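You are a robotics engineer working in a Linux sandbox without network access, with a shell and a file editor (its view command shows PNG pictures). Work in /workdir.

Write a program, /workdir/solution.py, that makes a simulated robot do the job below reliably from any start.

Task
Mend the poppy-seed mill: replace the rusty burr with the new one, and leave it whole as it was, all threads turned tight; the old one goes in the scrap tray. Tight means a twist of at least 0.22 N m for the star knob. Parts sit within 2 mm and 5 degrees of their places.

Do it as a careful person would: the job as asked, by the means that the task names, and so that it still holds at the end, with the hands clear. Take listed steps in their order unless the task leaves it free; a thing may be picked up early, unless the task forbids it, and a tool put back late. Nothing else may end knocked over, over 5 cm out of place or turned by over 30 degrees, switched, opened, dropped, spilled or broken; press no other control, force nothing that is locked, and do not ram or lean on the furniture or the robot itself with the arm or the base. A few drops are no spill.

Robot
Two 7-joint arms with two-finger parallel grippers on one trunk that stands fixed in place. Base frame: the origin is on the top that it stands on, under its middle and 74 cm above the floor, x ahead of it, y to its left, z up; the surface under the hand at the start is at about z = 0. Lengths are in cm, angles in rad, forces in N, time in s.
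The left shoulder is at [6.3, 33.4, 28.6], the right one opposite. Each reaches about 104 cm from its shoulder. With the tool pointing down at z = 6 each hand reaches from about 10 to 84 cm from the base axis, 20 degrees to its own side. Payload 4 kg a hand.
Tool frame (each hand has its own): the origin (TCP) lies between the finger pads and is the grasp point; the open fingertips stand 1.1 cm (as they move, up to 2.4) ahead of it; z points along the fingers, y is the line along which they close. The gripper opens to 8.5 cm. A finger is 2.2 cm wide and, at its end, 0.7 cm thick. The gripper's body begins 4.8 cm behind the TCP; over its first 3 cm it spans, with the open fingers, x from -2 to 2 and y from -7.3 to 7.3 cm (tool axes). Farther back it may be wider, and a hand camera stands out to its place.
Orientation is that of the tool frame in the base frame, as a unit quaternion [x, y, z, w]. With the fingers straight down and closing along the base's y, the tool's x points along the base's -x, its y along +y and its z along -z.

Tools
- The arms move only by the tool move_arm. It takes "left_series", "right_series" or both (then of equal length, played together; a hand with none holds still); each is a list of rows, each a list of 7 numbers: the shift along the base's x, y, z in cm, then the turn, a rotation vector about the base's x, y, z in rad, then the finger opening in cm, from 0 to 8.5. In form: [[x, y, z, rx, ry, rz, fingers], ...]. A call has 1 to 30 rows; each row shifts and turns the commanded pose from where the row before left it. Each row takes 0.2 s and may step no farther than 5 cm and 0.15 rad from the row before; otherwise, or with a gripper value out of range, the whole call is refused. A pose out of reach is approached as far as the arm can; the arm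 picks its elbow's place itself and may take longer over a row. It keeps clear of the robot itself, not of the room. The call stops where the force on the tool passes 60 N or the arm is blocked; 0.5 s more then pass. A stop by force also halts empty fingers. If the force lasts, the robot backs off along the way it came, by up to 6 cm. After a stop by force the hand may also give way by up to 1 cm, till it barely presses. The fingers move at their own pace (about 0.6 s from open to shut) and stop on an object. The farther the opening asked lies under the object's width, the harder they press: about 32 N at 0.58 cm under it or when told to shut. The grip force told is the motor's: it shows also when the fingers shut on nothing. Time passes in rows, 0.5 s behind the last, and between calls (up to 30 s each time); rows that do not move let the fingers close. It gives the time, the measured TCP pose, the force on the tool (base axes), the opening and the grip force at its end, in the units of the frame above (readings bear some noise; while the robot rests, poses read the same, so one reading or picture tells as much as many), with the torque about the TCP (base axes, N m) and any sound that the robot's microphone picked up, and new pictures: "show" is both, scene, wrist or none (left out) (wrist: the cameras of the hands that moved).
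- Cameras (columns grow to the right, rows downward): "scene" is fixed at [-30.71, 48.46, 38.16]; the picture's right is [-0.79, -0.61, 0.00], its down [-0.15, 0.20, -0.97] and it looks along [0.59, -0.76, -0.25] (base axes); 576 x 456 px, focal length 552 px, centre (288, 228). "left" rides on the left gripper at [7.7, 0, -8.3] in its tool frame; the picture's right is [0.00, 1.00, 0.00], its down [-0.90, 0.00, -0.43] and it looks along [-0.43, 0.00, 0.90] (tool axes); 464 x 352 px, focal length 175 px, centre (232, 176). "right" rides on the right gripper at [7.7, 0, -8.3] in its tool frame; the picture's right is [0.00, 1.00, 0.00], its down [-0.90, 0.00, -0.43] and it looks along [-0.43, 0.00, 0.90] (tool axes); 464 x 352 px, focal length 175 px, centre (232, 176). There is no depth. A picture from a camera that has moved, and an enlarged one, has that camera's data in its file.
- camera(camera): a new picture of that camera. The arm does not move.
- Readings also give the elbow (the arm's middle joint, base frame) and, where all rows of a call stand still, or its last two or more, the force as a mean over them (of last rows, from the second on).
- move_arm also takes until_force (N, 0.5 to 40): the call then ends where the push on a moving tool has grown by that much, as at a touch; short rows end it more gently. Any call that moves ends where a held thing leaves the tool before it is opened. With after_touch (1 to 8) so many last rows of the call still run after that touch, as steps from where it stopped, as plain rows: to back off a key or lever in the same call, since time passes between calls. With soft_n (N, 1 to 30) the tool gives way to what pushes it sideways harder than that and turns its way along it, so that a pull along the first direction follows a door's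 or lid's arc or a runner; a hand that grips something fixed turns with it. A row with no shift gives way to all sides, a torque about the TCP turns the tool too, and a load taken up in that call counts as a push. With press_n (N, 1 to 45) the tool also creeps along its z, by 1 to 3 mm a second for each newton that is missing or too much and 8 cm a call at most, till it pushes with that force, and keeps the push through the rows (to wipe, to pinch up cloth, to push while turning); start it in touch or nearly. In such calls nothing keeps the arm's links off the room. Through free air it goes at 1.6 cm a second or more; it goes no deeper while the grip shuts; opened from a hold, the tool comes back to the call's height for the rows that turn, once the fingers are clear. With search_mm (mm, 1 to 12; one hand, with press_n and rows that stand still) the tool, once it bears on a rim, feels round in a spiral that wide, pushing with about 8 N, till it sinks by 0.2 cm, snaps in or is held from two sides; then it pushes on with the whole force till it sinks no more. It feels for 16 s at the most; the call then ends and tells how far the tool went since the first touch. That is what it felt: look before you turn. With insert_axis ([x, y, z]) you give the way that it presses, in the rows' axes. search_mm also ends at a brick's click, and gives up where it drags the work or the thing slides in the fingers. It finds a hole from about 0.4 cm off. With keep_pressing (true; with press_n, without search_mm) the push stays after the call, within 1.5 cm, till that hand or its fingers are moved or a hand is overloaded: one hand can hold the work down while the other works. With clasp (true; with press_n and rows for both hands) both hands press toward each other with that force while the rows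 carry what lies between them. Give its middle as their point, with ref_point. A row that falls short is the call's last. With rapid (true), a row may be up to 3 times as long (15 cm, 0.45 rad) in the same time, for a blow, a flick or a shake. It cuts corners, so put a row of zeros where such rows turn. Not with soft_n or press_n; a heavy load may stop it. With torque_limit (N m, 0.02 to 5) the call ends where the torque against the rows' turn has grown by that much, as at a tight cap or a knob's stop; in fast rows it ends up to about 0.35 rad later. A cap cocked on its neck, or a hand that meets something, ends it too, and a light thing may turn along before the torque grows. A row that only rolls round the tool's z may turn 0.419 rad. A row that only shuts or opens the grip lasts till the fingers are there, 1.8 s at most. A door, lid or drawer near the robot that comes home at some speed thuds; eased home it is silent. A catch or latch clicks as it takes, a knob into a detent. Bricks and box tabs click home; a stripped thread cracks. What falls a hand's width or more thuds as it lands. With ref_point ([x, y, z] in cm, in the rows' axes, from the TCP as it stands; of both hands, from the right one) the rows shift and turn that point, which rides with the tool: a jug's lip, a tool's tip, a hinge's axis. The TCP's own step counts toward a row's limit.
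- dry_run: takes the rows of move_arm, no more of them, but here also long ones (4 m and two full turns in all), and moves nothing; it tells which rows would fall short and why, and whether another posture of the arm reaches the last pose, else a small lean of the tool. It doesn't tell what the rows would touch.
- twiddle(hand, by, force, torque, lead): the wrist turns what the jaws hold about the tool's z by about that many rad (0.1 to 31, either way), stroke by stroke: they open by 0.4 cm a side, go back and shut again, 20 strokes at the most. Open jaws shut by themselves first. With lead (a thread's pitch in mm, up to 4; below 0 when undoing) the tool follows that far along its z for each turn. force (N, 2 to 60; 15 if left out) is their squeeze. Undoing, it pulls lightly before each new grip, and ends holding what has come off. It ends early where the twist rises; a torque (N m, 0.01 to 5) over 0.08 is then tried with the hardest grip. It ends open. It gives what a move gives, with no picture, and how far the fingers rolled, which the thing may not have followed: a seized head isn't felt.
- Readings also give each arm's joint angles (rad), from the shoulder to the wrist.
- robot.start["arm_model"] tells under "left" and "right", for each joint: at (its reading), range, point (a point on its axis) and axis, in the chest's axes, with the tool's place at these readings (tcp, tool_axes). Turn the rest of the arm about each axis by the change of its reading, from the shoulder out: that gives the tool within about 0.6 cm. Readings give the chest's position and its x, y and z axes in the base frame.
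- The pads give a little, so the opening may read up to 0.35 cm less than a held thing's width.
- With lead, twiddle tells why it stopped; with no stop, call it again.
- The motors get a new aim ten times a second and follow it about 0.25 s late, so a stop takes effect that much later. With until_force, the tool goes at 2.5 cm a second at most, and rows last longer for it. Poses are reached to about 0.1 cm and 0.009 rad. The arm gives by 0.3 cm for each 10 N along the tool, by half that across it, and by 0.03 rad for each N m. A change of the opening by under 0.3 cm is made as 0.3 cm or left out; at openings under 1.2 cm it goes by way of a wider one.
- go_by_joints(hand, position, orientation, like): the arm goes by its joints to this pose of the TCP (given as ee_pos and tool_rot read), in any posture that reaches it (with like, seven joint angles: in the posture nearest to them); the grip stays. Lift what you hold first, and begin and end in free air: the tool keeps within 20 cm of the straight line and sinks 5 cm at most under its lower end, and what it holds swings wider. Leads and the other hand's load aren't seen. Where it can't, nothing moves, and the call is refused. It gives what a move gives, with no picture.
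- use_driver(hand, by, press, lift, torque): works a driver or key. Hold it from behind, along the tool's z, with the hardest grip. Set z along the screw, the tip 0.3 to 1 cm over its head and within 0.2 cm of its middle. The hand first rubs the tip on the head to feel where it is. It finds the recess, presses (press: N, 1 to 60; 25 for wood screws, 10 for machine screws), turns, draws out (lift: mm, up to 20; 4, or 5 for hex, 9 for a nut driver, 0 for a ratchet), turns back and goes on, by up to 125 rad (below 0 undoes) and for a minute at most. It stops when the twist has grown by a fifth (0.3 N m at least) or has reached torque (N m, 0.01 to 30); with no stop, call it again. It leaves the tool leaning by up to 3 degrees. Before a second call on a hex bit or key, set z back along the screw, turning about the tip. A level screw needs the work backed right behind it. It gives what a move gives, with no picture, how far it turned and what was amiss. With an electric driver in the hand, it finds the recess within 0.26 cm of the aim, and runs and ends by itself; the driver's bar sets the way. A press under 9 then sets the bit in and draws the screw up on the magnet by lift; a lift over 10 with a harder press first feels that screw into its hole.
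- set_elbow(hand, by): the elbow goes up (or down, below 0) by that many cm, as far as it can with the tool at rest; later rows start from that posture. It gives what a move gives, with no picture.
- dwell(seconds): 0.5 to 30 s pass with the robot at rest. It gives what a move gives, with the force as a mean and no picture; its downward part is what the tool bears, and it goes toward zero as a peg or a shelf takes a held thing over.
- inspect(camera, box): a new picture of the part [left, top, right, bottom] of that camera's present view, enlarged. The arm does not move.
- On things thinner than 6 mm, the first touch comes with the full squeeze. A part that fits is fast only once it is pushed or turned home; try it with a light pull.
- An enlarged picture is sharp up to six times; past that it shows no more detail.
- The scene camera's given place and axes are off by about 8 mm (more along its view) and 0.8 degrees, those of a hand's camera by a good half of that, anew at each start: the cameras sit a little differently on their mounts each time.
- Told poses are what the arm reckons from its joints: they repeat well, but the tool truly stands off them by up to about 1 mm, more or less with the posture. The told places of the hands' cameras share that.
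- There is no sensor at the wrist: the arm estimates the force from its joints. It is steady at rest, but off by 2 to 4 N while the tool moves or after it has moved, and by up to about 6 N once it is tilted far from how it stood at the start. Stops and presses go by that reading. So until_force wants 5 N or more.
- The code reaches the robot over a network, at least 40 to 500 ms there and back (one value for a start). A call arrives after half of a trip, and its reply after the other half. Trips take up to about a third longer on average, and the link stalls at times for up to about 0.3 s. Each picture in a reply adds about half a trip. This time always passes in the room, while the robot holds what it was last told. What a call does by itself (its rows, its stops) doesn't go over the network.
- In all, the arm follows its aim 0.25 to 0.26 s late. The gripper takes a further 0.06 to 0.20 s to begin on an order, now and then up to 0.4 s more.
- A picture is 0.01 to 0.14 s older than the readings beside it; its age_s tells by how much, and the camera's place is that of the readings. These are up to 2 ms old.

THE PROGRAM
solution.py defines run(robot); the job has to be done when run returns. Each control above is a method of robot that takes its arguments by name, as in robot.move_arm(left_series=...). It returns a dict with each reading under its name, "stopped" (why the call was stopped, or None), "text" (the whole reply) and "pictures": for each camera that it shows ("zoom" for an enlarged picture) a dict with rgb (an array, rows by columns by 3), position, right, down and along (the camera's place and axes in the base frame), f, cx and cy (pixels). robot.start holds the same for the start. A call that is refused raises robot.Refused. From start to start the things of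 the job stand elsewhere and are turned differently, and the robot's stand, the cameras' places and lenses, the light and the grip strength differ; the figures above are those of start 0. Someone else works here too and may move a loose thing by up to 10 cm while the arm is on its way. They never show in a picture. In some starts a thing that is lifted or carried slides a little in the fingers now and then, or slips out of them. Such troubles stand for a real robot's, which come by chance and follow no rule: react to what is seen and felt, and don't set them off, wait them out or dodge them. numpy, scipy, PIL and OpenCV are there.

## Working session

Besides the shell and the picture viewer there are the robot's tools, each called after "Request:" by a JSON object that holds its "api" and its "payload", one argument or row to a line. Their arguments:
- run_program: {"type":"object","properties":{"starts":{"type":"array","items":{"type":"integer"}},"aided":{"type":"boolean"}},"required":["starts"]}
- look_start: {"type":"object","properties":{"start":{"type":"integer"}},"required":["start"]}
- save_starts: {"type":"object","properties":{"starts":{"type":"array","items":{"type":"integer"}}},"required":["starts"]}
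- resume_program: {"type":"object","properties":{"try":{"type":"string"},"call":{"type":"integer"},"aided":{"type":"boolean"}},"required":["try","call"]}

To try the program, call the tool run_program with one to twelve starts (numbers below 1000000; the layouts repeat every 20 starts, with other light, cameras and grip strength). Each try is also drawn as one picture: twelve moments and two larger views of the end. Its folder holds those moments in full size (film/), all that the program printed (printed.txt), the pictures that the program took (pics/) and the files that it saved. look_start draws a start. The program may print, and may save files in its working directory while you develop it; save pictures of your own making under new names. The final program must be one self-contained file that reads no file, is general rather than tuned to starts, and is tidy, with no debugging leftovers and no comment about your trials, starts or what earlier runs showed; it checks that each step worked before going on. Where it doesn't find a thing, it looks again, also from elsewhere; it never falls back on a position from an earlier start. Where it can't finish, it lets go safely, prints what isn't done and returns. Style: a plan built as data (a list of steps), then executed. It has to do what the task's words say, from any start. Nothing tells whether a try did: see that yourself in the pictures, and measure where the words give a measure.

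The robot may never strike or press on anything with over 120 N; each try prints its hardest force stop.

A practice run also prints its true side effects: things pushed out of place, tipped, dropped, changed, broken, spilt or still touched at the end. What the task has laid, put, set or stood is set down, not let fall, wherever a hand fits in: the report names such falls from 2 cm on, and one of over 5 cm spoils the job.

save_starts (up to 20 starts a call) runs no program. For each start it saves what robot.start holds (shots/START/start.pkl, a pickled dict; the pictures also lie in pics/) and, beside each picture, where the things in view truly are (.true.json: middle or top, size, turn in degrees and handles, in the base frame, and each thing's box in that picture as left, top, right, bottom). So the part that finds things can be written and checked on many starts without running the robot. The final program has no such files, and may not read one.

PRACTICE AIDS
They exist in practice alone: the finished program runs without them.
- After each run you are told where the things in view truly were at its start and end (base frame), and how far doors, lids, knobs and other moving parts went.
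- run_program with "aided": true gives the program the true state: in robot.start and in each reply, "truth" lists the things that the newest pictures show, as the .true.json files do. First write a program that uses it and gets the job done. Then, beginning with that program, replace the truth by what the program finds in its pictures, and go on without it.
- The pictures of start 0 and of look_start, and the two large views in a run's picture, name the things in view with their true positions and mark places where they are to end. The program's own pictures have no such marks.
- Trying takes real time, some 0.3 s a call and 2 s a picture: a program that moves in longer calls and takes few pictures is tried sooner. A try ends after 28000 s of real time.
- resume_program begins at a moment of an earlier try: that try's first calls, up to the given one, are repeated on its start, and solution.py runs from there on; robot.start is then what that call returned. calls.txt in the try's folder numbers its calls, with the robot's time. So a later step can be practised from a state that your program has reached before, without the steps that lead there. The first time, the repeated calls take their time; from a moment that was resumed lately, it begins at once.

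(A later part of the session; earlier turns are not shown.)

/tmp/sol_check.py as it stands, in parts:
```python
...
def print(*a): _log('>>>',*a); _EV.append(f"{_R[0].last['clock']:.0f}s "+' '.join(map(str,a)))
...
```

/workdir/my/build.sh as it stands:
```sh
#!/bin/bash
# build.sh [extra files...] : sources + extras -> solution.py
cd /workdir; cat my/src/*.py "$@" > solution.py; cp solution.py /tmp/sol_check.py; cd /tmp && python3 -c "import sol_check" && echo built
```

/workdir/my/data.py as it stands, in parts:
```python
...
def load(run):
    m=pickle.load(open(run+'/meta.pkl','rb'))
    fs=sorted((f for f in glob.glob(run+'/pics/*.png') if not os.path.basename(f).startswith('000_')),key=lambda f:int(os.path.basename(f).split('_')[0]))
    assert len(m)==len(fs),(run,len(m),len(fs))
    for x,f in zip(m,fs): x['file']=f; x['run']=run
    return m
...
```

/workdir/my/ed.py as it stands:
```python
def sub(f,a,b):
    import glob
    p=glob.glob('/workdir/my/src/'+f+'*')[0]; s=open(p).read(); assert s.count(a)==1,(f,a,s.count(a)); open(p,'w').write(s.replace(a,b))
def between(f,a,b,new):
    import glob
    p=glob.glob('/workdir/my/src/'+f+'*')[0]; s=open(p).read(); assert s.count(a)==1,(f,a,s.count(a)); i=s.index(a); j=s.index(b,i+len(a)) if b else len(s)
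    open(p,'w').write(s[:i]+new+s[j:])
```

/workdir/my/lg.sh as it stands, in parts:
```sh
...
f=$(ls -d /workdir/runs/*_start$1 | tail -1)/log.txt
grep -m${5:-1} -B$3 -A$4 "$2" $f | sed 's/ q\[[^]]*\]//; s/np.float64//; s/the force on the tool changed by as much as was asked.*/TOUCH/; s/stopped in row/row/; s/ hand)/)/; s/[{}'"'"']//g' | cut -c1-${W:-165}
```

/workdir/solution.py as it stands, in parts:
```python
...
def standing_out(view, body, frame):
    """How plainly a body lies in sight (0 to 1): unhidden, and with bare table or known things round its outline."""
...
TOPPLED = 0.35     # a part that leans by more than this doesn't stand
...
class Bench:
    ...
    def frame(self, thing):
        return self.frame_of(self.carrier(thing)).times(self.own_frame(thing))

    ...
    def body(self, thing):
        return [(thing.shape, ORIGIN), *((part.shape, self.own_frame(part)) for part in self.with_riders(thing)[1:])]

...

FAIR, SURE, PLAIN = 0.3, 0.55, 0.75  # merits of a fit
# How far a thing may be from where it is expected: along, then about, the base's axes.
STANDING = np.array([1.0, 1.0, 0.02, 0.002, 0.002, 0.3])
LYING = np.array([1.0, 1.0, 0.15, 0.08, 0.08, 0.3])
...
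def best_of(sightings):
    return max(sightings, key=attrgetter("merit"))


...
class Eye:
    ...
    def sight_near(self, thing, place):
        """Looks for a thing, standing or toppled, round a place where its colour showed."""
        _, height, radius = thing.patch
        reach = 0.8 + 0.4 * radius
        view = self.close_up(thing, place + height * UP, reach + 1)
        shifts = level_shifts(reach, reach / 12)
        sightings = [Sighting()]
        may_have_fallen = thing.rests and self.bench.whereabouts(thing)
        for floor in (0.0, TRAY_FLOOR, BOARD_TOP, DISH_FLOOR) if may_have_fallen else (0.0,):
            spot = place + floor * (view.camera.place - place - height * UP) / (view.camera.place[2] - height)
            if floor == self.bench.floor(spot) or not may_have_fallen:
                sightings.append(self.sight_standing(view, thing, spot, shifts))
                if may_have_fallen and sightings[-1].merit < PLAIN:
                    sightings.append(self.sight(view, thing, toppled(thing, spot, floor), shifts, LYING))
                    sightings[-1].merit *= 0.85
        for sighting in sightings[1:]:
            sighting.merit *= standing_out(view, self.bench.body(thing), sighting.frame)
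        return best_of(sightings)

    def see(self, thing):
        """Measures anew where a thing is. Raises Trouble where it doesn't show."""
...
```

Request:
{"api": "run_program", "payload": {
  "starts": [704,706,710,712,715,701],
  "aided": true
}}

```text
start 704: the program ran to its end; ended at 932 s after 335 calls; force stops 0; side effects: pm burr was dropped, not set down; picture: runs/024_start704/film.png
truly, at the start (base frame, cm): poppy-seed mill base middle [31.8, -5.7, 8.9], turned -93.0 degrees; new burr middle [28.9, -20.2, 1.4], turned -7.0 degrees; hopper with crank middle [33.2, -7.9, 13.0], turned -58.0 degrees; brass collar middle [31.8, -5.7, 16.4], turned -93.0 degrees; star knob middle [31.8, -5.7, 18.2], turned -93.0 degrees; rusty burr middle [31.8, -5.7, 8.6], turned -93.0 degrees; scrap top [25.8, 13.8, 0.4], turned -71.0 degrees; leaflet middle [60.3, -33.1, 13.3], turned -103.0 degrees; scrap tray middle [25.8, 13.8, 1.1], turned -71.0 degrees; red airlock cap middle [37.5, 31.0, 0.7], turned -90.0 degrees
truly, at the end (base frame, cm): poppy-seed mill base middle [31.8, -5.7, 8.9], turned -93.0 degrees; new burr middle [40.2, 9.8, 1.4], turned -161.0 degrees; hopper with crank middle [33.2, -7.9, 13.0], turned -58.0 degrees; brass collar middle [31.8, -5.7, 16.4], turned -93.0 degrees; star knob middle [31.8, -5.7, 18.2], turned -93.0 degrees; rusty burr middle [31.8, -5.7, 8.6], turned -93.0 degrees; scrap top [25.8, 13.8, 0.4], turned -71.0 degrees; blue bung middle [37.5, 38.0, 1.3], turned -90.0 degrees; yellow bung middle [23.5, 38.0, 1.3], turned -90.0 degrees; yeast trial stand middle [30.5, 59.0, 4.9], turned -90.0 degrees; yellow airlock cap middle [30.5, 31.0, 0.7], turned -90.0 degrees; red airlock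 cap middle [37.5, 31.0, 0.7], turned -90.0 degrees; blue airlock cap middle [23.5, 31.0, 0.7], turned -90.0 degrees; leaflet middle [60.3, -33.1, 13.3], turned -103.0 degrees
465s OK new burr 366s tilts 178>178>132>0 true 0 mishaps 4 
733s OK new burr 230s tilts 177>180>132>0 true 0 mishaps 2 
926s OK new burr 152s tilts 178>132>0 true 0 mishaps 1 
932s The mill is mended.

start 706: the program ran to its end; ended at 1588 s after 566 calls; force stops 0; side effects: none; picture: runs/024_start706/film.png
truly, at the start (base frame, cm): poppy-seed mill base middle [20.7, -1.2, 8.9], turned -86.0 degrees; new burr middle [29.6, -17.1, 1.4], turned -82.0 degrees; hopper with crank middle [22.3, -3.3, 13.0], turned -51.0 degrees; brass collar middle [20.7, -1.3, 16.4], turned -86.0 degrees; star knob middle [20.7, -1.2, 18.2], turned -86.0 degrees; rusty burr middle [20.7, -1.2, 8.6], turned -86.0 degrees; scrap top [18.5, 22.4, 0.4], turned -101.0 degrees; leaflet middle [51.9, -27.0, 13.3], turned -102.0 degrees; red airlock cap middle [32.5, 41.0, 0.7], turned -90.0 degrees; scrap tray middle [18.5, 22.4, 1.1], turned -101.0 degrees; yellow airlock cap middle [25.5, 41.0, 0.7], turned -90.0 degrees; blue bung middle [32.5, 48.0, 1.3], turned -90.0 degrees
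truly, at the end (base frame, cm): poppy-seed mill base middle [20.7, -1.3, 8.9], turned -86.0 degrees; new burr middle [30.6, 14.0, 1.4], turned -134.0 degrees; hopper with crank middle [22.3, -3.3, 13.0], turned -51.0 degrees; star knob middle [20.7, -1.3, 18.2], turned -86.0 degrees; rusty burr middle [20.7, -1.3, 8.6], turned -86.0 degrees; scrap top [18.5, 22.4, 0.4], turned -101.0 degrees; blue bung middle [32.5, 48.0, 1.3], turned -90.0 degrees; red bung middle [25.5, 48.0, 1.3], turned -90.0 degrees; red airlock cap middle [32.5, 41.0, 0.7], turned -90.0 degrees; yellow airlock cap middle [25.5, 41.0, 0.7], turned -90.0 degrees; yellow bung middle [18.5, 48.0, 1.3], turned -90.0 degrees; leaflet middle [51.9, -27.0, 13.3], turned -102.0 degrees; blue airlock cap middle [18.5, 41.0, 0.7], turned -90.0 degrees
979s OK new burr 777s tilts 176>179>178>178>179>177>178>132>0 true 0 mishaps 8 
1326s OK new burr 309s tilts 178>132>178>0 true 180 mishaps 2 
1574s OK new burr 228s tilts 179>178>0 true 180 mishaps 1 
1588s The mill is mended.

start 710: the program ran to its end; ended at 759 s after 310 calls; force stops 0; side effects: pm burr was dropped, not set down; picture: runs/024_start710/film.png
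truly, at the start (base frame, cm): poppy-seed mill base middle [20.9, -5.5, 8.9], turned -57.0 degrees; new burr middle [29.2, -28.3, 1.4], turned -173.0 degrees; hopper with crank middle [23.3, -6.5, 13.0], turned -22.0 degrees; brass collar middle [20.9, -5.5, 16.4], turned -57.0 degrees; star knob middle [20.9, -5.5, 18.2], turned -57.0 degrees; rusty burr middle [20.9, -5.5, 8.6], turned -57.0 degrees; scrap top [23.9, 13.4, 0.4], turned -90.0 degrees; leaflet middle [46.7, -16.4, 13.3], turned -90.0 degrees; scrap tray middle [23.9, 13.4, 1.1], turned -90.0 degrees
truly, at the end (base frame, cm): poppy-seed mill base middle [20.9, -5.5, 8.9], turned -57.0 degrees; new burr middle [42.6, 22.0, 1.4], turned 124.0 degrees; hopper with crank middle [23.3, -6.5, 13.0], turned -22.0 degrees; brass collar middle [20.9, -5.5, 16.4], turned -57.0 degrees; star knob middle [20.9, -5.5, 18.2], turned -57.0 degrees; rusty burr middle [20.9, -5.5, 8.6], turned -57.0 degrees; scrap top [22.3, 13.3, 0.4], turned -89.0 degrees; red bung middle [30.5, 43.0, 1.3], turned -90.0 degrees; blue bung middle [37.5, 43.0, 1.3], turned -90.0 degrees; yellow bung middle [23.5, 43.0, 1.3], turned -90.0 degrees; yellow airlock cap middle [30.5, 36.0, 0.7], turned -90.0 degrees; red airlock cap middle [37.5, 36.0, 0.7], turned -90.0 degrees; blue airlock cap middle [23.5, 36.0, 0.7], turned -90.0 degrees; yeast trial stand middle [30.5, 64.0, 4.9], turned -90.0 degrees
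281s OK new burr 168s tilts 179>132>0 true 0 mishaps 1 
570s OK new burr 212s tilts 133>134>0 true 0 mishaps 2 
753s OK new burr 137s tilts 178>132>0 true 0 mishaps 1 
759s The mill is mended.

start 712: the program ran to its end; ended at 950 s after 314 calls; force stops 0; side effects: none; picture: runs/024_start712/film.png
truly, at the start (base frame, cm): poppy-seed mill base middle [20.2, 3.8, 8.9], turned 97.0 degrees; new burr middle [0.3, -14.2, 1.4], turned 123.0 degrees; hopper with crank middle [18.4, 5.7, 13.0], turned 132.0 degrees; brass collar middle [20.2, 3.8, 16.4], turned 97.0 degrees; star knob middle [20.2, 3.8, 18.2], turned 97.0 degrees; rusty burr middle [20.2, 3.8, 8.6], turned 97.0 degrees; scrap top [13.5, -22.9, 0.4], turned 123.0 degrees; blue airlock cap middle [40.7, -31.5, 0.7], turned 135.0 degrees; yellow airlock cap middle [35.7, -36.4, 0.7], turned 135.0 degrees; scrap tray middle [13.5, -22.9, 1.1], turned 123.0 degrees; yellow bung middle [45.6, -36.4, 1.3], turned 135.0 degrees; red airlock cap middle [30.8, -41.4, 0.7], turned 135.0 degrees; red bung middle [40.7, -41.3, 1.3], turned 135.0 degrees
truly, at the end (base frame, cm): poppy-seed mill base middle [20.1, 3.8, 8.9], turned 97.0 degrees; new burr middle [35.4, -7.0, 1.4], turned 55.0 degrees; hopper with crank middle [18.4, 5.7, 13.0], turned 132.0 degrees; brass collar middle [20.1, 3.8, 16.4], turned 97.0 degrees; star knob middle [20.1, 3.8, 18.2], turned 97.0 degrees; rusty burr middle [20.1, 3.8, 8.6], turned 97.0 degrees; scrap top [13.5, -22.9, 0.4], turned 123.0 degrees; blue bung middle [35.7, -46.3, 1.3], turned 135.0 degrees; red airlock cap middle [30.8, -41.4, 0.7], turned 135.0 degrees; red bung middle [40.7, -41.3, 1.3], turned 135.0 degrees; yellow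 airlock cap middle [35.7, -36.4, 0.7], turned 135.0 degrees; yellow bung middle [45.6, -36.4, 1.3], turned 135.0 degrees; blue airlock cap middle [40.7, -31.5, 0.7], turned 135.0 degrees
381s OK new burr 259s tilts 178>176>132>0 true 0 mishaps 2 
532s OK new burr 107s tilts 135>0 true 0 mishaps 0 
942s OK new burr 357s tilts 178>132>133>134>0 true 0 mishaps 4 
950s The mill is mended.

start 715: the program ran to its end; ended at 357 s after 144 calls; force stops 0; side effects: none; picture: runs/024_start715/film.png
truly, at the start (base frame, cm): poppy-seed mill base middle [19.4, -5.6, 8.9], turned -120.0 degrees; new burr middle [41.4, -5.9, 1.4], turned -134.0 degrees; hopper with crank middle [19.7, -8.2, 13.0], turned -85.0 degrees; brass collar middle [19.5, -5.7, 16.4], turned -120.0 degrees; star knob middle [19.4, -5.6, 18.2], turned -120.0 degrees; rusty burr middle [19.4, -5.6, 8.6], turned -120.0 degrees; scrap top [23.2, 16.8, 0.4], turned -93.0 degrees; scrap tray middle [23.2, 16.8, 1.1], turned -93.0 degrees; red airlock cap middle [37.5, 36.0, 0.7], turned -90.0 degrees; yellow airlock cap middle [30.5, 36.0, 0.7], turned -90.0 degrees
truly, at the end (base frame, cm): poppy-seed mill base middle [19.4, -5.6, 8.9], turned -120.0 degrees; new burr middle [35.1, -1.3, 1.4], turned 93.0 degrees; hopper with crank middle [19.7, -8.2, 13.0], turned -85.0 degrees; brass collar middle [19.5, -5.7, 16.4], turned -120.0 degrees; star knob middle [19.4, -5.6, 18.2], turned -120.0 degrees; rusty burr middle [19.4, -5.6, 8.6], turned -120.0 degrees; scrap top [23.2, 16.8, 0.4], turned -93.0 degrees; red bung middle [30.5, 43.0, 1.3], turned -90.0 degrees; yellow bung middle [23.5, 43.0, 1.3], turned -90.0 degrees; yellow airlock cap middle [30.5,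 36.0, 0.7], turned -90.0 degrees; blue airlock cap middle [23.5, 36.0, 0.7], turned -90.0 degrees; yeast trial stand middle [30.5, 64.0, 4.9], turned -90.0 degrees
357s The mill is mended.

start 701: the program ran to its end; ended at 810 s after 273 calls; force stops 0; side effects: none; picture: runs/024_start701/film.png
truly, at the start (base frame, cm): poppy-seed mill base middle [27.3, -9.5, 8.9], turned -125.0 degrees; new burr middle [11.3, -15.8, 1.4], turned 104.0 degrees; hopper with crank middle [27.3, -12.1, 13.0], turned -90.0 degrees; brass collar middle [27.3, -9.5, 16.4], turned -125.0 degrees; star knob middle [27.3, -9.5, 18.2], turned -125.0 degrees; rusty burr middle [27.2, -9.5, 8.6], turned -125.0 degrees; scrap top [31.8, 12.4, 0.4], turned -52.0 degrees; scrap tray middle [31.8, 12.4, 1.1], turned -52.0 degrees; red airlock cap middle [37.5, 31.0, 0.7], turned -90.0 degrees; yellow airlock cap middle [30.5, 31.0, 0.7], turned -90.0 degrees; blue airlock cap middle [23.5, 31.0, 0.7], turned -90.0 degrees; blue bung middle [37.5, 38.0, 1.3], turned -90.0 degrees; red bung middle [30.5, 38.0, 1.3], turned -90.0 degrees; leaflet middle [52.7, -38.6, 13.3], turned -84.0 degrees
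truly, at the end (base frame, cm): poppy-seed mill base middle [27.3, -9.5, 8.9], turned -125.0 degrees; new burr middle [53.0, 3.7, 1.4], turned -47.0 degrees; hopper with crank middle [27.3, -12.1, 13.0], turned -90.0 degrees; brass collar middle [27.3, -9.5, 16.4], turned -125.0 degrees; star knob middle [27.3, -9.5, 18.2], turned -125.0 degrees; rusty burr middle [27.2, -9.5, 8.6], turned -125.0 degrees; scrap top [31.8, 12.4, 0.4], turned -52.0 degrees; leaflet middle [52.7, -38.6, 13.3], turned -84.0 degrees; red bung middle [30.5, 38.0, 1.3], turned -90.0 degrees; blue bung middle [37.5, 38.0, 1.3], turned -90.0 degrees; yellow bung middle [23.5, 38.0, 1.3], turned -90.0 degrees; yeast trial stand middle [30.5, 59.0, 4.9], turned -90.0 degrees; yellow airlock cap middle [30.5, 31.0, 0.7], turned -90.0 degrees; red airlock cap middle [37.5, 31.0, 0.7], turned -90.0 degrees; blue airlock cap middle [23.5, 31.0, 0.7], turned -90.0 degrees
232s OK new burr 97s tilts 133>0 true 0 mishaps 0 
515s OK new burr 237s tilts 178>133>0 true 0 mishaps 2 
802s OK new burr 242s tilts 178>131>0 true 0 mishaps 1 
810s The mill is mended.
```

```bash
cd /workdir; f=runs/024_start706/log.txt; for n in $(grep -n "found new burr.*tilt 0" $f | cut -d: -f1); do echo "--- $n"; sed -n "1,${n}p" $f | grep -E "S[0-9]+ p.*new burr" | awk '{print}' | tail -40 | grep -E "merit 0\.[5-9]" | tail -5 | cut -c1-150; done; echo; for s in 704 710 715; do echo == $s; grep -E "^  #" runs/024_start$s/log.txt | grep -v "w8.5" | tail -12 | cut -c1-120 | head -9; done; grep -c "setup trouble" runs/024_start715/log.txt
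```

```text
--- 123
    S23 p19 new burr loose g1 merit 0.73 at [29.87, -17.18, -0.04] tilt 0.2 err [0.27, -0.08, -0.04] teeth -5.8 0.3s
    S38 p35 new burr loose g1 merit 0.72 at [29.59, -17.09, 0.0] tilt 0.0 err [-0.01, 0.01, 0.0] teeth -1.4 0.3s
    S39 p36 new burr loose g1 merit 0.75 at [29.59, -17.07, 0.0] tilt 0.0 err [-0.01, 0.03, 0.0] teeth -4.5 0.3s
    S40 p38 new burr loose g1 merit 0.64 at [31.57, 23.76, -0.0] tilt 0.0 err [-0.03, -0.04, -0.0] teeth 0.1 0.4s
    S41 p38 new burr loose g1 merit 0.63 at [31.57, 23.76, -0.0] tilt 0.0 err [-0.03, -0.04, -0.0] teeth -0.5 0.3s
--- 1173
    S294 p155 new burr loose g1 merit 0.50 at [28.22, 12.64, 2.78] tilt 133.2 TRUE [29.2, 12.9, 1.9] tilt 134 yaw 70.0 0.2s
    S304 p161 new burr loose g1 merit 0.52 at [28.17, 12.64, 2.78] tilt 134.2 TRUE [29.2, 12.9, 1.9] tilt 134 yaw 70.0 0.2s
    S315 p168 new burr hand g1 merit 0.69 at [35.99, 2.57, 9.6] tilt 52.2 TRUE [35.1, 2.0, 10.7] tilt 49 yaw -29.0 0.3s
    S316 p170 new burr loose g1 merit 0.79 at [37.02, 2.49, 0.0] tilt 0.0 err [0.02, -0.01, 0.0] teeth 9.3 0.2s
    S317 p170 new burr loose g1 merit 0.79 at [37.02, 2.49, 0.0] tilt 0.0 err [0.02, -0.01, 0.0] teeth 8.9 0.2s
--- 1647
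    S439 p228 new burr loose g49 merit 0.61 at [30.58, 14.06, 2.79] tilt 176.7 TRUE [30.6, 14.0, 1.4] tilt 180 yaw -152.0 1.2s
    S451 p233 new burr loose g49 merit 0.57 at [30.54, 13.93, 2.79] tilt 179.0 TRUE [30.6, 14.0, 1.4] tilt 180 yaw -152.0 1.4s
    S455 p235 new burr loose g1 merit 0.51 at [15.42, 19.31, 0.4] tilt 0.0 TRUE [30.6, 14.0, 1.4] tilt 180 yaw -152.0 0.2s
    S456 p235 new burr loose g1 merit 0.51 at [15.42, 19.31, 0.4] tilt 0.0 TRUE [30.6, 14.0, 1.4] tilt 180 yaw -152.0 0.2s
    S463 p236 new burr loose g49 merit 0.95 at [18.3, 0.5, 7.6] tilt 85.8 TRUE [30.6, 14.0, 1.4] tilt 180 yaw -152.0 0.8s
--- 1987
    S556 p280 new burr loose g1 merit 0.52 at [30.45, 14.14, 0.0] tilt 0.0 TRUE [30.6, 14.0, 1.4] tilt 180 yaw -134.0 0.2s
    S557 p280 new burr loose g49 merit 0.59 at [30.6, 13.95, 2.79] tilt 179.2 TRUE [30.6, 14.0, 1.4] tilt 180 yaw -134.0 1.5s
    S567 p285 new burr loose g1 merit 0.53 at [30.89, 13.67, 0.0] tilt 0.0 TRUE [30.6, 14.0, 1.4] tilt 180 yaw -134.0 0.3s
    S568 p285 new burr loose g1 merit 0.54 at [30.82, 13.61, 0.01] tilt 0.0 TRUE [30.6, 14.0, 1.4] tilt 180 yaw -134.0 0.2s
    S569 p285 new burr loose g49 merit 0.61 at [30.6, 14.06, 2.79] tilt 178.0 TRUE [30.6, 14.0, 1.4] tilt 180 yaw -134.0 1.4s

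== 704
  #319 895.9 move r  -> [42.08, 3.25, 3.72] h47 l-10 F[0.4, 0.8, 0.5] Tz0.04 w7.73/0 q[0.6, 0.9, -0.3, 1.4, 0.3, 1.0, -0
  #320 896.7 move r  -> [42.08, 3.25, 3.72] h47 l-10 F[0.4, 0.9, 0.5] Tz0.03 w7.73/0 q[0.6, 0.9, -0.3, 1.4, 0.3, 1.0, -0
  #321 897.5 move r  -> [42.15, 3.13, 3.62] h47 l-10 F[0.5, 1.2, 0.0] Tz-0.21 w7.73/0 q[0.6, 0.9, -0.3, 1.4, 0.3, 1.0, -
  #322 898.3 move r  -> [42.12, 3.15, 3.67] h47 l-10 F[0.5, 0.6, -0.4] Tz-0.18 w7.73/0 q[0.6, 0.9, -0.3, 1.4, 0.3, 1.1, 
  #323 900.1 move r  -> [42.07, 3.21, 3.7] h47 l-10 F[0.8, 0.7, 0.0] Tz-0.08 w5.61/35 q[0.6, 0.9, -0.3, 1.4, 0.3, 1.1, -
  #324 903.7 move r {'until_force': 15} -> [42.06, 3.2, 10.76] h47 l-10 F[0.5, 0.4, -6.2] Tz-0.06 w5.61/34 q[0.6, 0.8, -
  #325 908.5 move r  -> [41.04, 8.61, 10.47] h-60 l57 F[-2.4, -0.7, -2.8] Tz0.21 w5.61/35 q[1.4, 1.3, 0.6, 0.8, 0.2, 1.7
  #327 909.7 move r  -> [41.05, 8.6, 10.49] h-60 l57 F[-2.4, -0.6, -3.0] Tz0.21 w5.61/35 q[1.4, 1.3, 0.6, 0.8, 0.2, 1.7,
  #328 912.5 move r {'until_force': 8} -> [41.07, 8.59, 5.05] h-60 l57 F[-0.9, -3.9, -2.3] Tz0.19 w5.61/35 q[1.4, 1.4, 0
== 710
  #289 719.9 move l  -> [37.16, 18.7, 10.66] h-31 l-10 F[1.5, 0.3, 0.4] Tz0.04 w7.73/0 q[0.4, 0.5, -0.1, 2.0, 0.1, 0.8, 
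  #290 723.3 move l {'until_force': 12} -> [37.17, 18.71, 3.62] h-31 l-10 F[1.1, 0.2, 1.1] Tz0.05 w7.73/0 q[0.4, 0.6, -0
  #296 728.1 move l  -> [37.17, 18.71, 3.6] h-32 l-10 F[0.7, 1.0, 3.3] Tz0.06 w7.73/0 q[0.4, 0.6, -0.0, 2.0, 0.1, 0.6, 0
  #297 728.9 move l  -> [37.15, 18.7, 3.7] h-32 l-10 F[-0.1, 1.9, 0.9] Tz0.03 w7.73/0 q[0.4, 0.6, -0.0, 2.0, 0.1, 0.6, 0
  #298 730.6 move l  -> [37.17, 18.7, 3.7] h-32 l-10 F[0.2, 1.4, 1.3] Tz0.02 w5.57/30 q[0.4, 0.6, -0.0, 2.0, 0.1, 0.6, 0
  #299 734.0 move l {'until_force': 15} -> [37.1, 18.69, 10.69] h-32 l-10 F[1.2, 0.8, -4.1] Tz-0.09 w5.57/30 q[0.4, 0.5,
  #300 739.3 move l  -> [41.48, 20.99, 10.42] h-150 l57 F[1.4, 0.3, -2.7] Tz-0.09 w5.57/31 q[-0.4, 1.3, -0.9, 1.3, 0.2, 
  #302 740.5 move l  -> [41.38, 21.07, 10.48] h-150 l57 F[2.2, -1.1, -2.8] Tz-0.26 w5.57/31 q[-0.5, 1.3, -0.9, 1.3, 0.2,
  #303 743.3 move l {'until_force': 8} -> [41.33, 21.04, 5.25] h-150 l57 F[2.1, 1.0, -3.1] Tz-0.07 w5.57/30 q[-0.4, 1.4,
== 715
  #53 106.2 move l  -> [41.01, -6.23, 2.29] h45 l41 F[-0.2, 1.7, 2.5] Tz-0.01 w5.54/32 q[1.3, 1.1, 0.2, 1.4, 0.6, 1.1, -
  #54 109.7 move l {'until_force': 15} -> [40.99, -6.23, 9.34] h45 l41 F[-1.1, 0.3, -3.9] Tz-0.18 w5.54/32 q[1.3, 0.9, 0
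  #55 112.8 move l  -> [35.01, -7.44, 9.27] h90 l41 F[3.0, 0.6, -1.0] Tz0.23 w5.54/31 q[1.2, 1.2, 0.2, 0.8, 0.2, 1.8, -2
  #56 116.2 move l  -> [35.01, -7.38, 12.67] h90 l-36 F[-0.5, -0.3, -3.7] Tz-0.04 w5.54/32 q[0.2, 0.7, -0.7, 2.1, -0.5, 
  #57 117.5 move l  -> [35.04, -7.45, 12.62] h90 l-36 F[-0.6, 0.4, 0.0] Tz0.05 w7.1/0 q[0.1, 0.7, -0.7, 2.1, -0.5, 0.1, 
  #58 119.0 move l  -> [35.03, -7.45, 12.6] h90 l-36 F[-0.8, 0.5, 0.2] Tz0.07 w0.0/24 q[0.1, 0.7, -0.7, 2.1, -0.5, 0.1, 
  #59 120.4 move l  -> [35.03, -7.45, 12.6] h90 l-36 F[-0.9, 0.5, 0.1] Tz0.07 w5.66/0 q[0.1, 0.7, -0.7, 2.1, -0.5, 0.1, 
  #67 159.6 move l  -> [35.43, -0.93, 25.04] h-150 l41 F[-0.7, 0.6, 2.7] Tz-0.01 w7.72/0 q[-0.1, 1.3, -1.7, 1.4, 0.6, 1.
  #68 161.5 move l  -> [35.49, -0.9, 9.23] h-150 l41 F[-0.1, 1.5, 0.4] Tz0.21 w7.72/0 q[-0.1, 1.5, -1.5, 1.5, 0.8, 1.3, 
4
```

```bash
cd /workdir; cat > my/t_ratio.py <<'E'
import pickle,glob,numpy as np,collections
R=collections.defaultdict(list)
for f in sorted(glob.glob('/workdir/runs/02[2-4]_*/sights.pkl')):
    S=pickle.load(open(f,'rb'))
    by=collections.defaultdict(list)
    for k,s in enumerate(S):
        if s['carrier']=='loose' and s['truth']: by[(s['index'],s['thing'])].append((k,s))
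    for (i,th),l in by.items():
        t=l[0][1]['truth']; c=np.array(t['centre'],float)
        near=[(k,s) for k,s in l if np.hypot(*(s['frame'][0]-c)[:2])<(6 if th=='hopper' else 3)]
        st=[s['merit'] for k,s in near if s['frame'][1][2,2]>0.95]; tp=[s['merit'] for k,s in near if s['frame'][1][2,2]<0.95 and len(s['guesses'])>5]
        if st and tp and max(st+tp)>0.42: R[th,t.get('tilt',0)>15].append((max(tp)/max(st),max(st),f[14:26],near[0][0]))
for k,v in sorted(R.items()):
    v.sort(reverse=not k[1]); print(k,len(v),[(round(a,2),round(b,2)) for a,b,*_ in v[:14]])
E
python3 my/t_ratio.py 2>&1 | sed 's/np.float64//g'
```

```text
('brass collar', False) 10 [((0.68), (0.74)), ((0.68), (0.75)), ((0.55), (0.71)), ((0.51), (0.65)), ((0.51), (0.62)), ((0.49), (0.69)), ((0.48), (0.73)), ((0.48), (0.73)), ((0.46), (0.69)), ((0.45), (0.72))]
('brass collar', True) 107 [((0.46), (0.64)), ((0.55), (0.72)), ((0.57), (0.69)), ((0.59), (0.75)), ((0.6), (0.73)), ((0.67), (0.56)), ((0.75), (0.59)), ((0.75), (0.6)), ((0.76), (0.58)), ((0.76), (0.58)), ((0.77), (0.58)), ((0.77), (0.62)), ((0.77), (0.57)), ((0.79), (0.58))]
('hopper', False) 3 [((1.32), (0.32)), ((1.08), (0.56)), ((0.7), (0.6))]
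('hopper', True) 61 [((0.69), (0.48)), ((0.69), (0.5)), ((0.76), (0.46)), ((0.78), (0.49)), ((0.8), (0.47)), ((0.82), (0.48)), ((0.82), (0.5)), ((0.86), (0.48)), ((1.38), (0.38)), ((1.4), (0.38)), ((1.55), (0.28)), ((1.58), (0.44)), ((1.61), (0.39)), ((1.62), (0.33))]
('new burr', False) 12 [((0.68), (0.64)), ((0.64), (0.69)), ((0.63), (0.73)), ((0.62), (0.69)), ((0.6), (0.69)), ((0.59), (0.69)), ((0.57), (0.74)), ((0.53), (0.7)), ((0.53), (0.74)), ((0.53), (0.6)), ((0.52), (0.64)), ((0.51), (0.74))]
('new burr', True) 302 [((0.91), (0.44)), ((0.94), (0.47)), ((0.95), (0.45)), ((0.96), (0.44)), ((0.97), (0.59)), ((0.99), (0.45)), ((1.0), (0.44)), ((1.03), (0.48)), ((1.04), (0.41)), ((1.06), (0.54)), ((1.08), (0.42)), ((1.08), (0.56)), ((1.1), (0.6)), ((1.1), (0.56))]
('star knob', True) 155 [((0.92), (0.57)), ((0.94), (0.58)), ((0.96), (0.53)), ((0.96), (0.53)), ((0.96), (0.55)), ((0.97), (0.53)), ((0.97), (0.52)), ((0.98), (0.58)), ((0.99), (0.54)), ((0.99), (0.51)), ((1.0), (0.52)), ((1.0), (0.53)), ((1.02), (0.5)), ((1.02), (0.53))]
```

```bash
cd /workdir; python3 - <<'E'
import sys; sys.path.insert(0,'my')
from ed import *
sub('56','''                    sightings[-1].merit *= 0.85
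''','')
sub('56','''            sighting.merit *= standing_out(view, self.bench.body(thing), sighting.frame)
        return best_of(sightings)
''','''            sighting.merit *= standing_out(view, self.bench.body(thing), sighting.frame)
        best = best_of(sightings)
        return replace(best, merit=BY_CHANCE * best.merit) if best.merit and best.frame.tilt >= TOPPLED else best
''')
sub('56','''FAIR, SURE, PLAIN = 0.3, 0.55, 0.75  # merits of a fit
''','''FAIR, SURE, PLAIN = 0.3, 0.55, 0.75  # merits of a fit
BY_CHANCE = 0.85                     # discount on a toppled part: of its many ways to lie, one may fit anything
''')
E
my/build.sh; python3 -m pyflakes solution.py 2>&1 | head; grep -n -i -E "truth|open\(|pickle|debug|start [0-9]|trial|earlier" solution.py; awk 'length>125' solution.py | wc -l; (OMP_NUM_THREADS=1 timeout 500 python3 my/fake.py 3 | tail -3 & OMP_NUM_THREADS=1 MOVE=12 timeout 500 python3 my/fake.py 14 | tail -3; wait); my/build.sh
```

```text
built
python3.13: No module named pyflakes
2
3 sim 699 cpu 21 gbj 0 margin 0.18 ('left', 6, 694) [('cal', 'l', 4), ('star k', 30, -11), ('brass ', 33, -18), ('hopper', 49, 19)] ['The mill is mended.']
14 sim 816 cpu 27 gbj 2 margin -0.91 ('left', 4, 262) [('cal', 'l', 4), ('star k', 47, 27), ('brass ', 35, -26), ('hopper', 58, 30), ('MOVE', 'new bu', np.float64(4.8)), ('MOVE', 'hopper', np.float64(2.8)), ('cal', 'r', 4), ('MOVE', 'brass ', np.float64(4.7)), ('MOVE', 'star k', np.float64(2.5))] ['The mill is mended.']
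built
```

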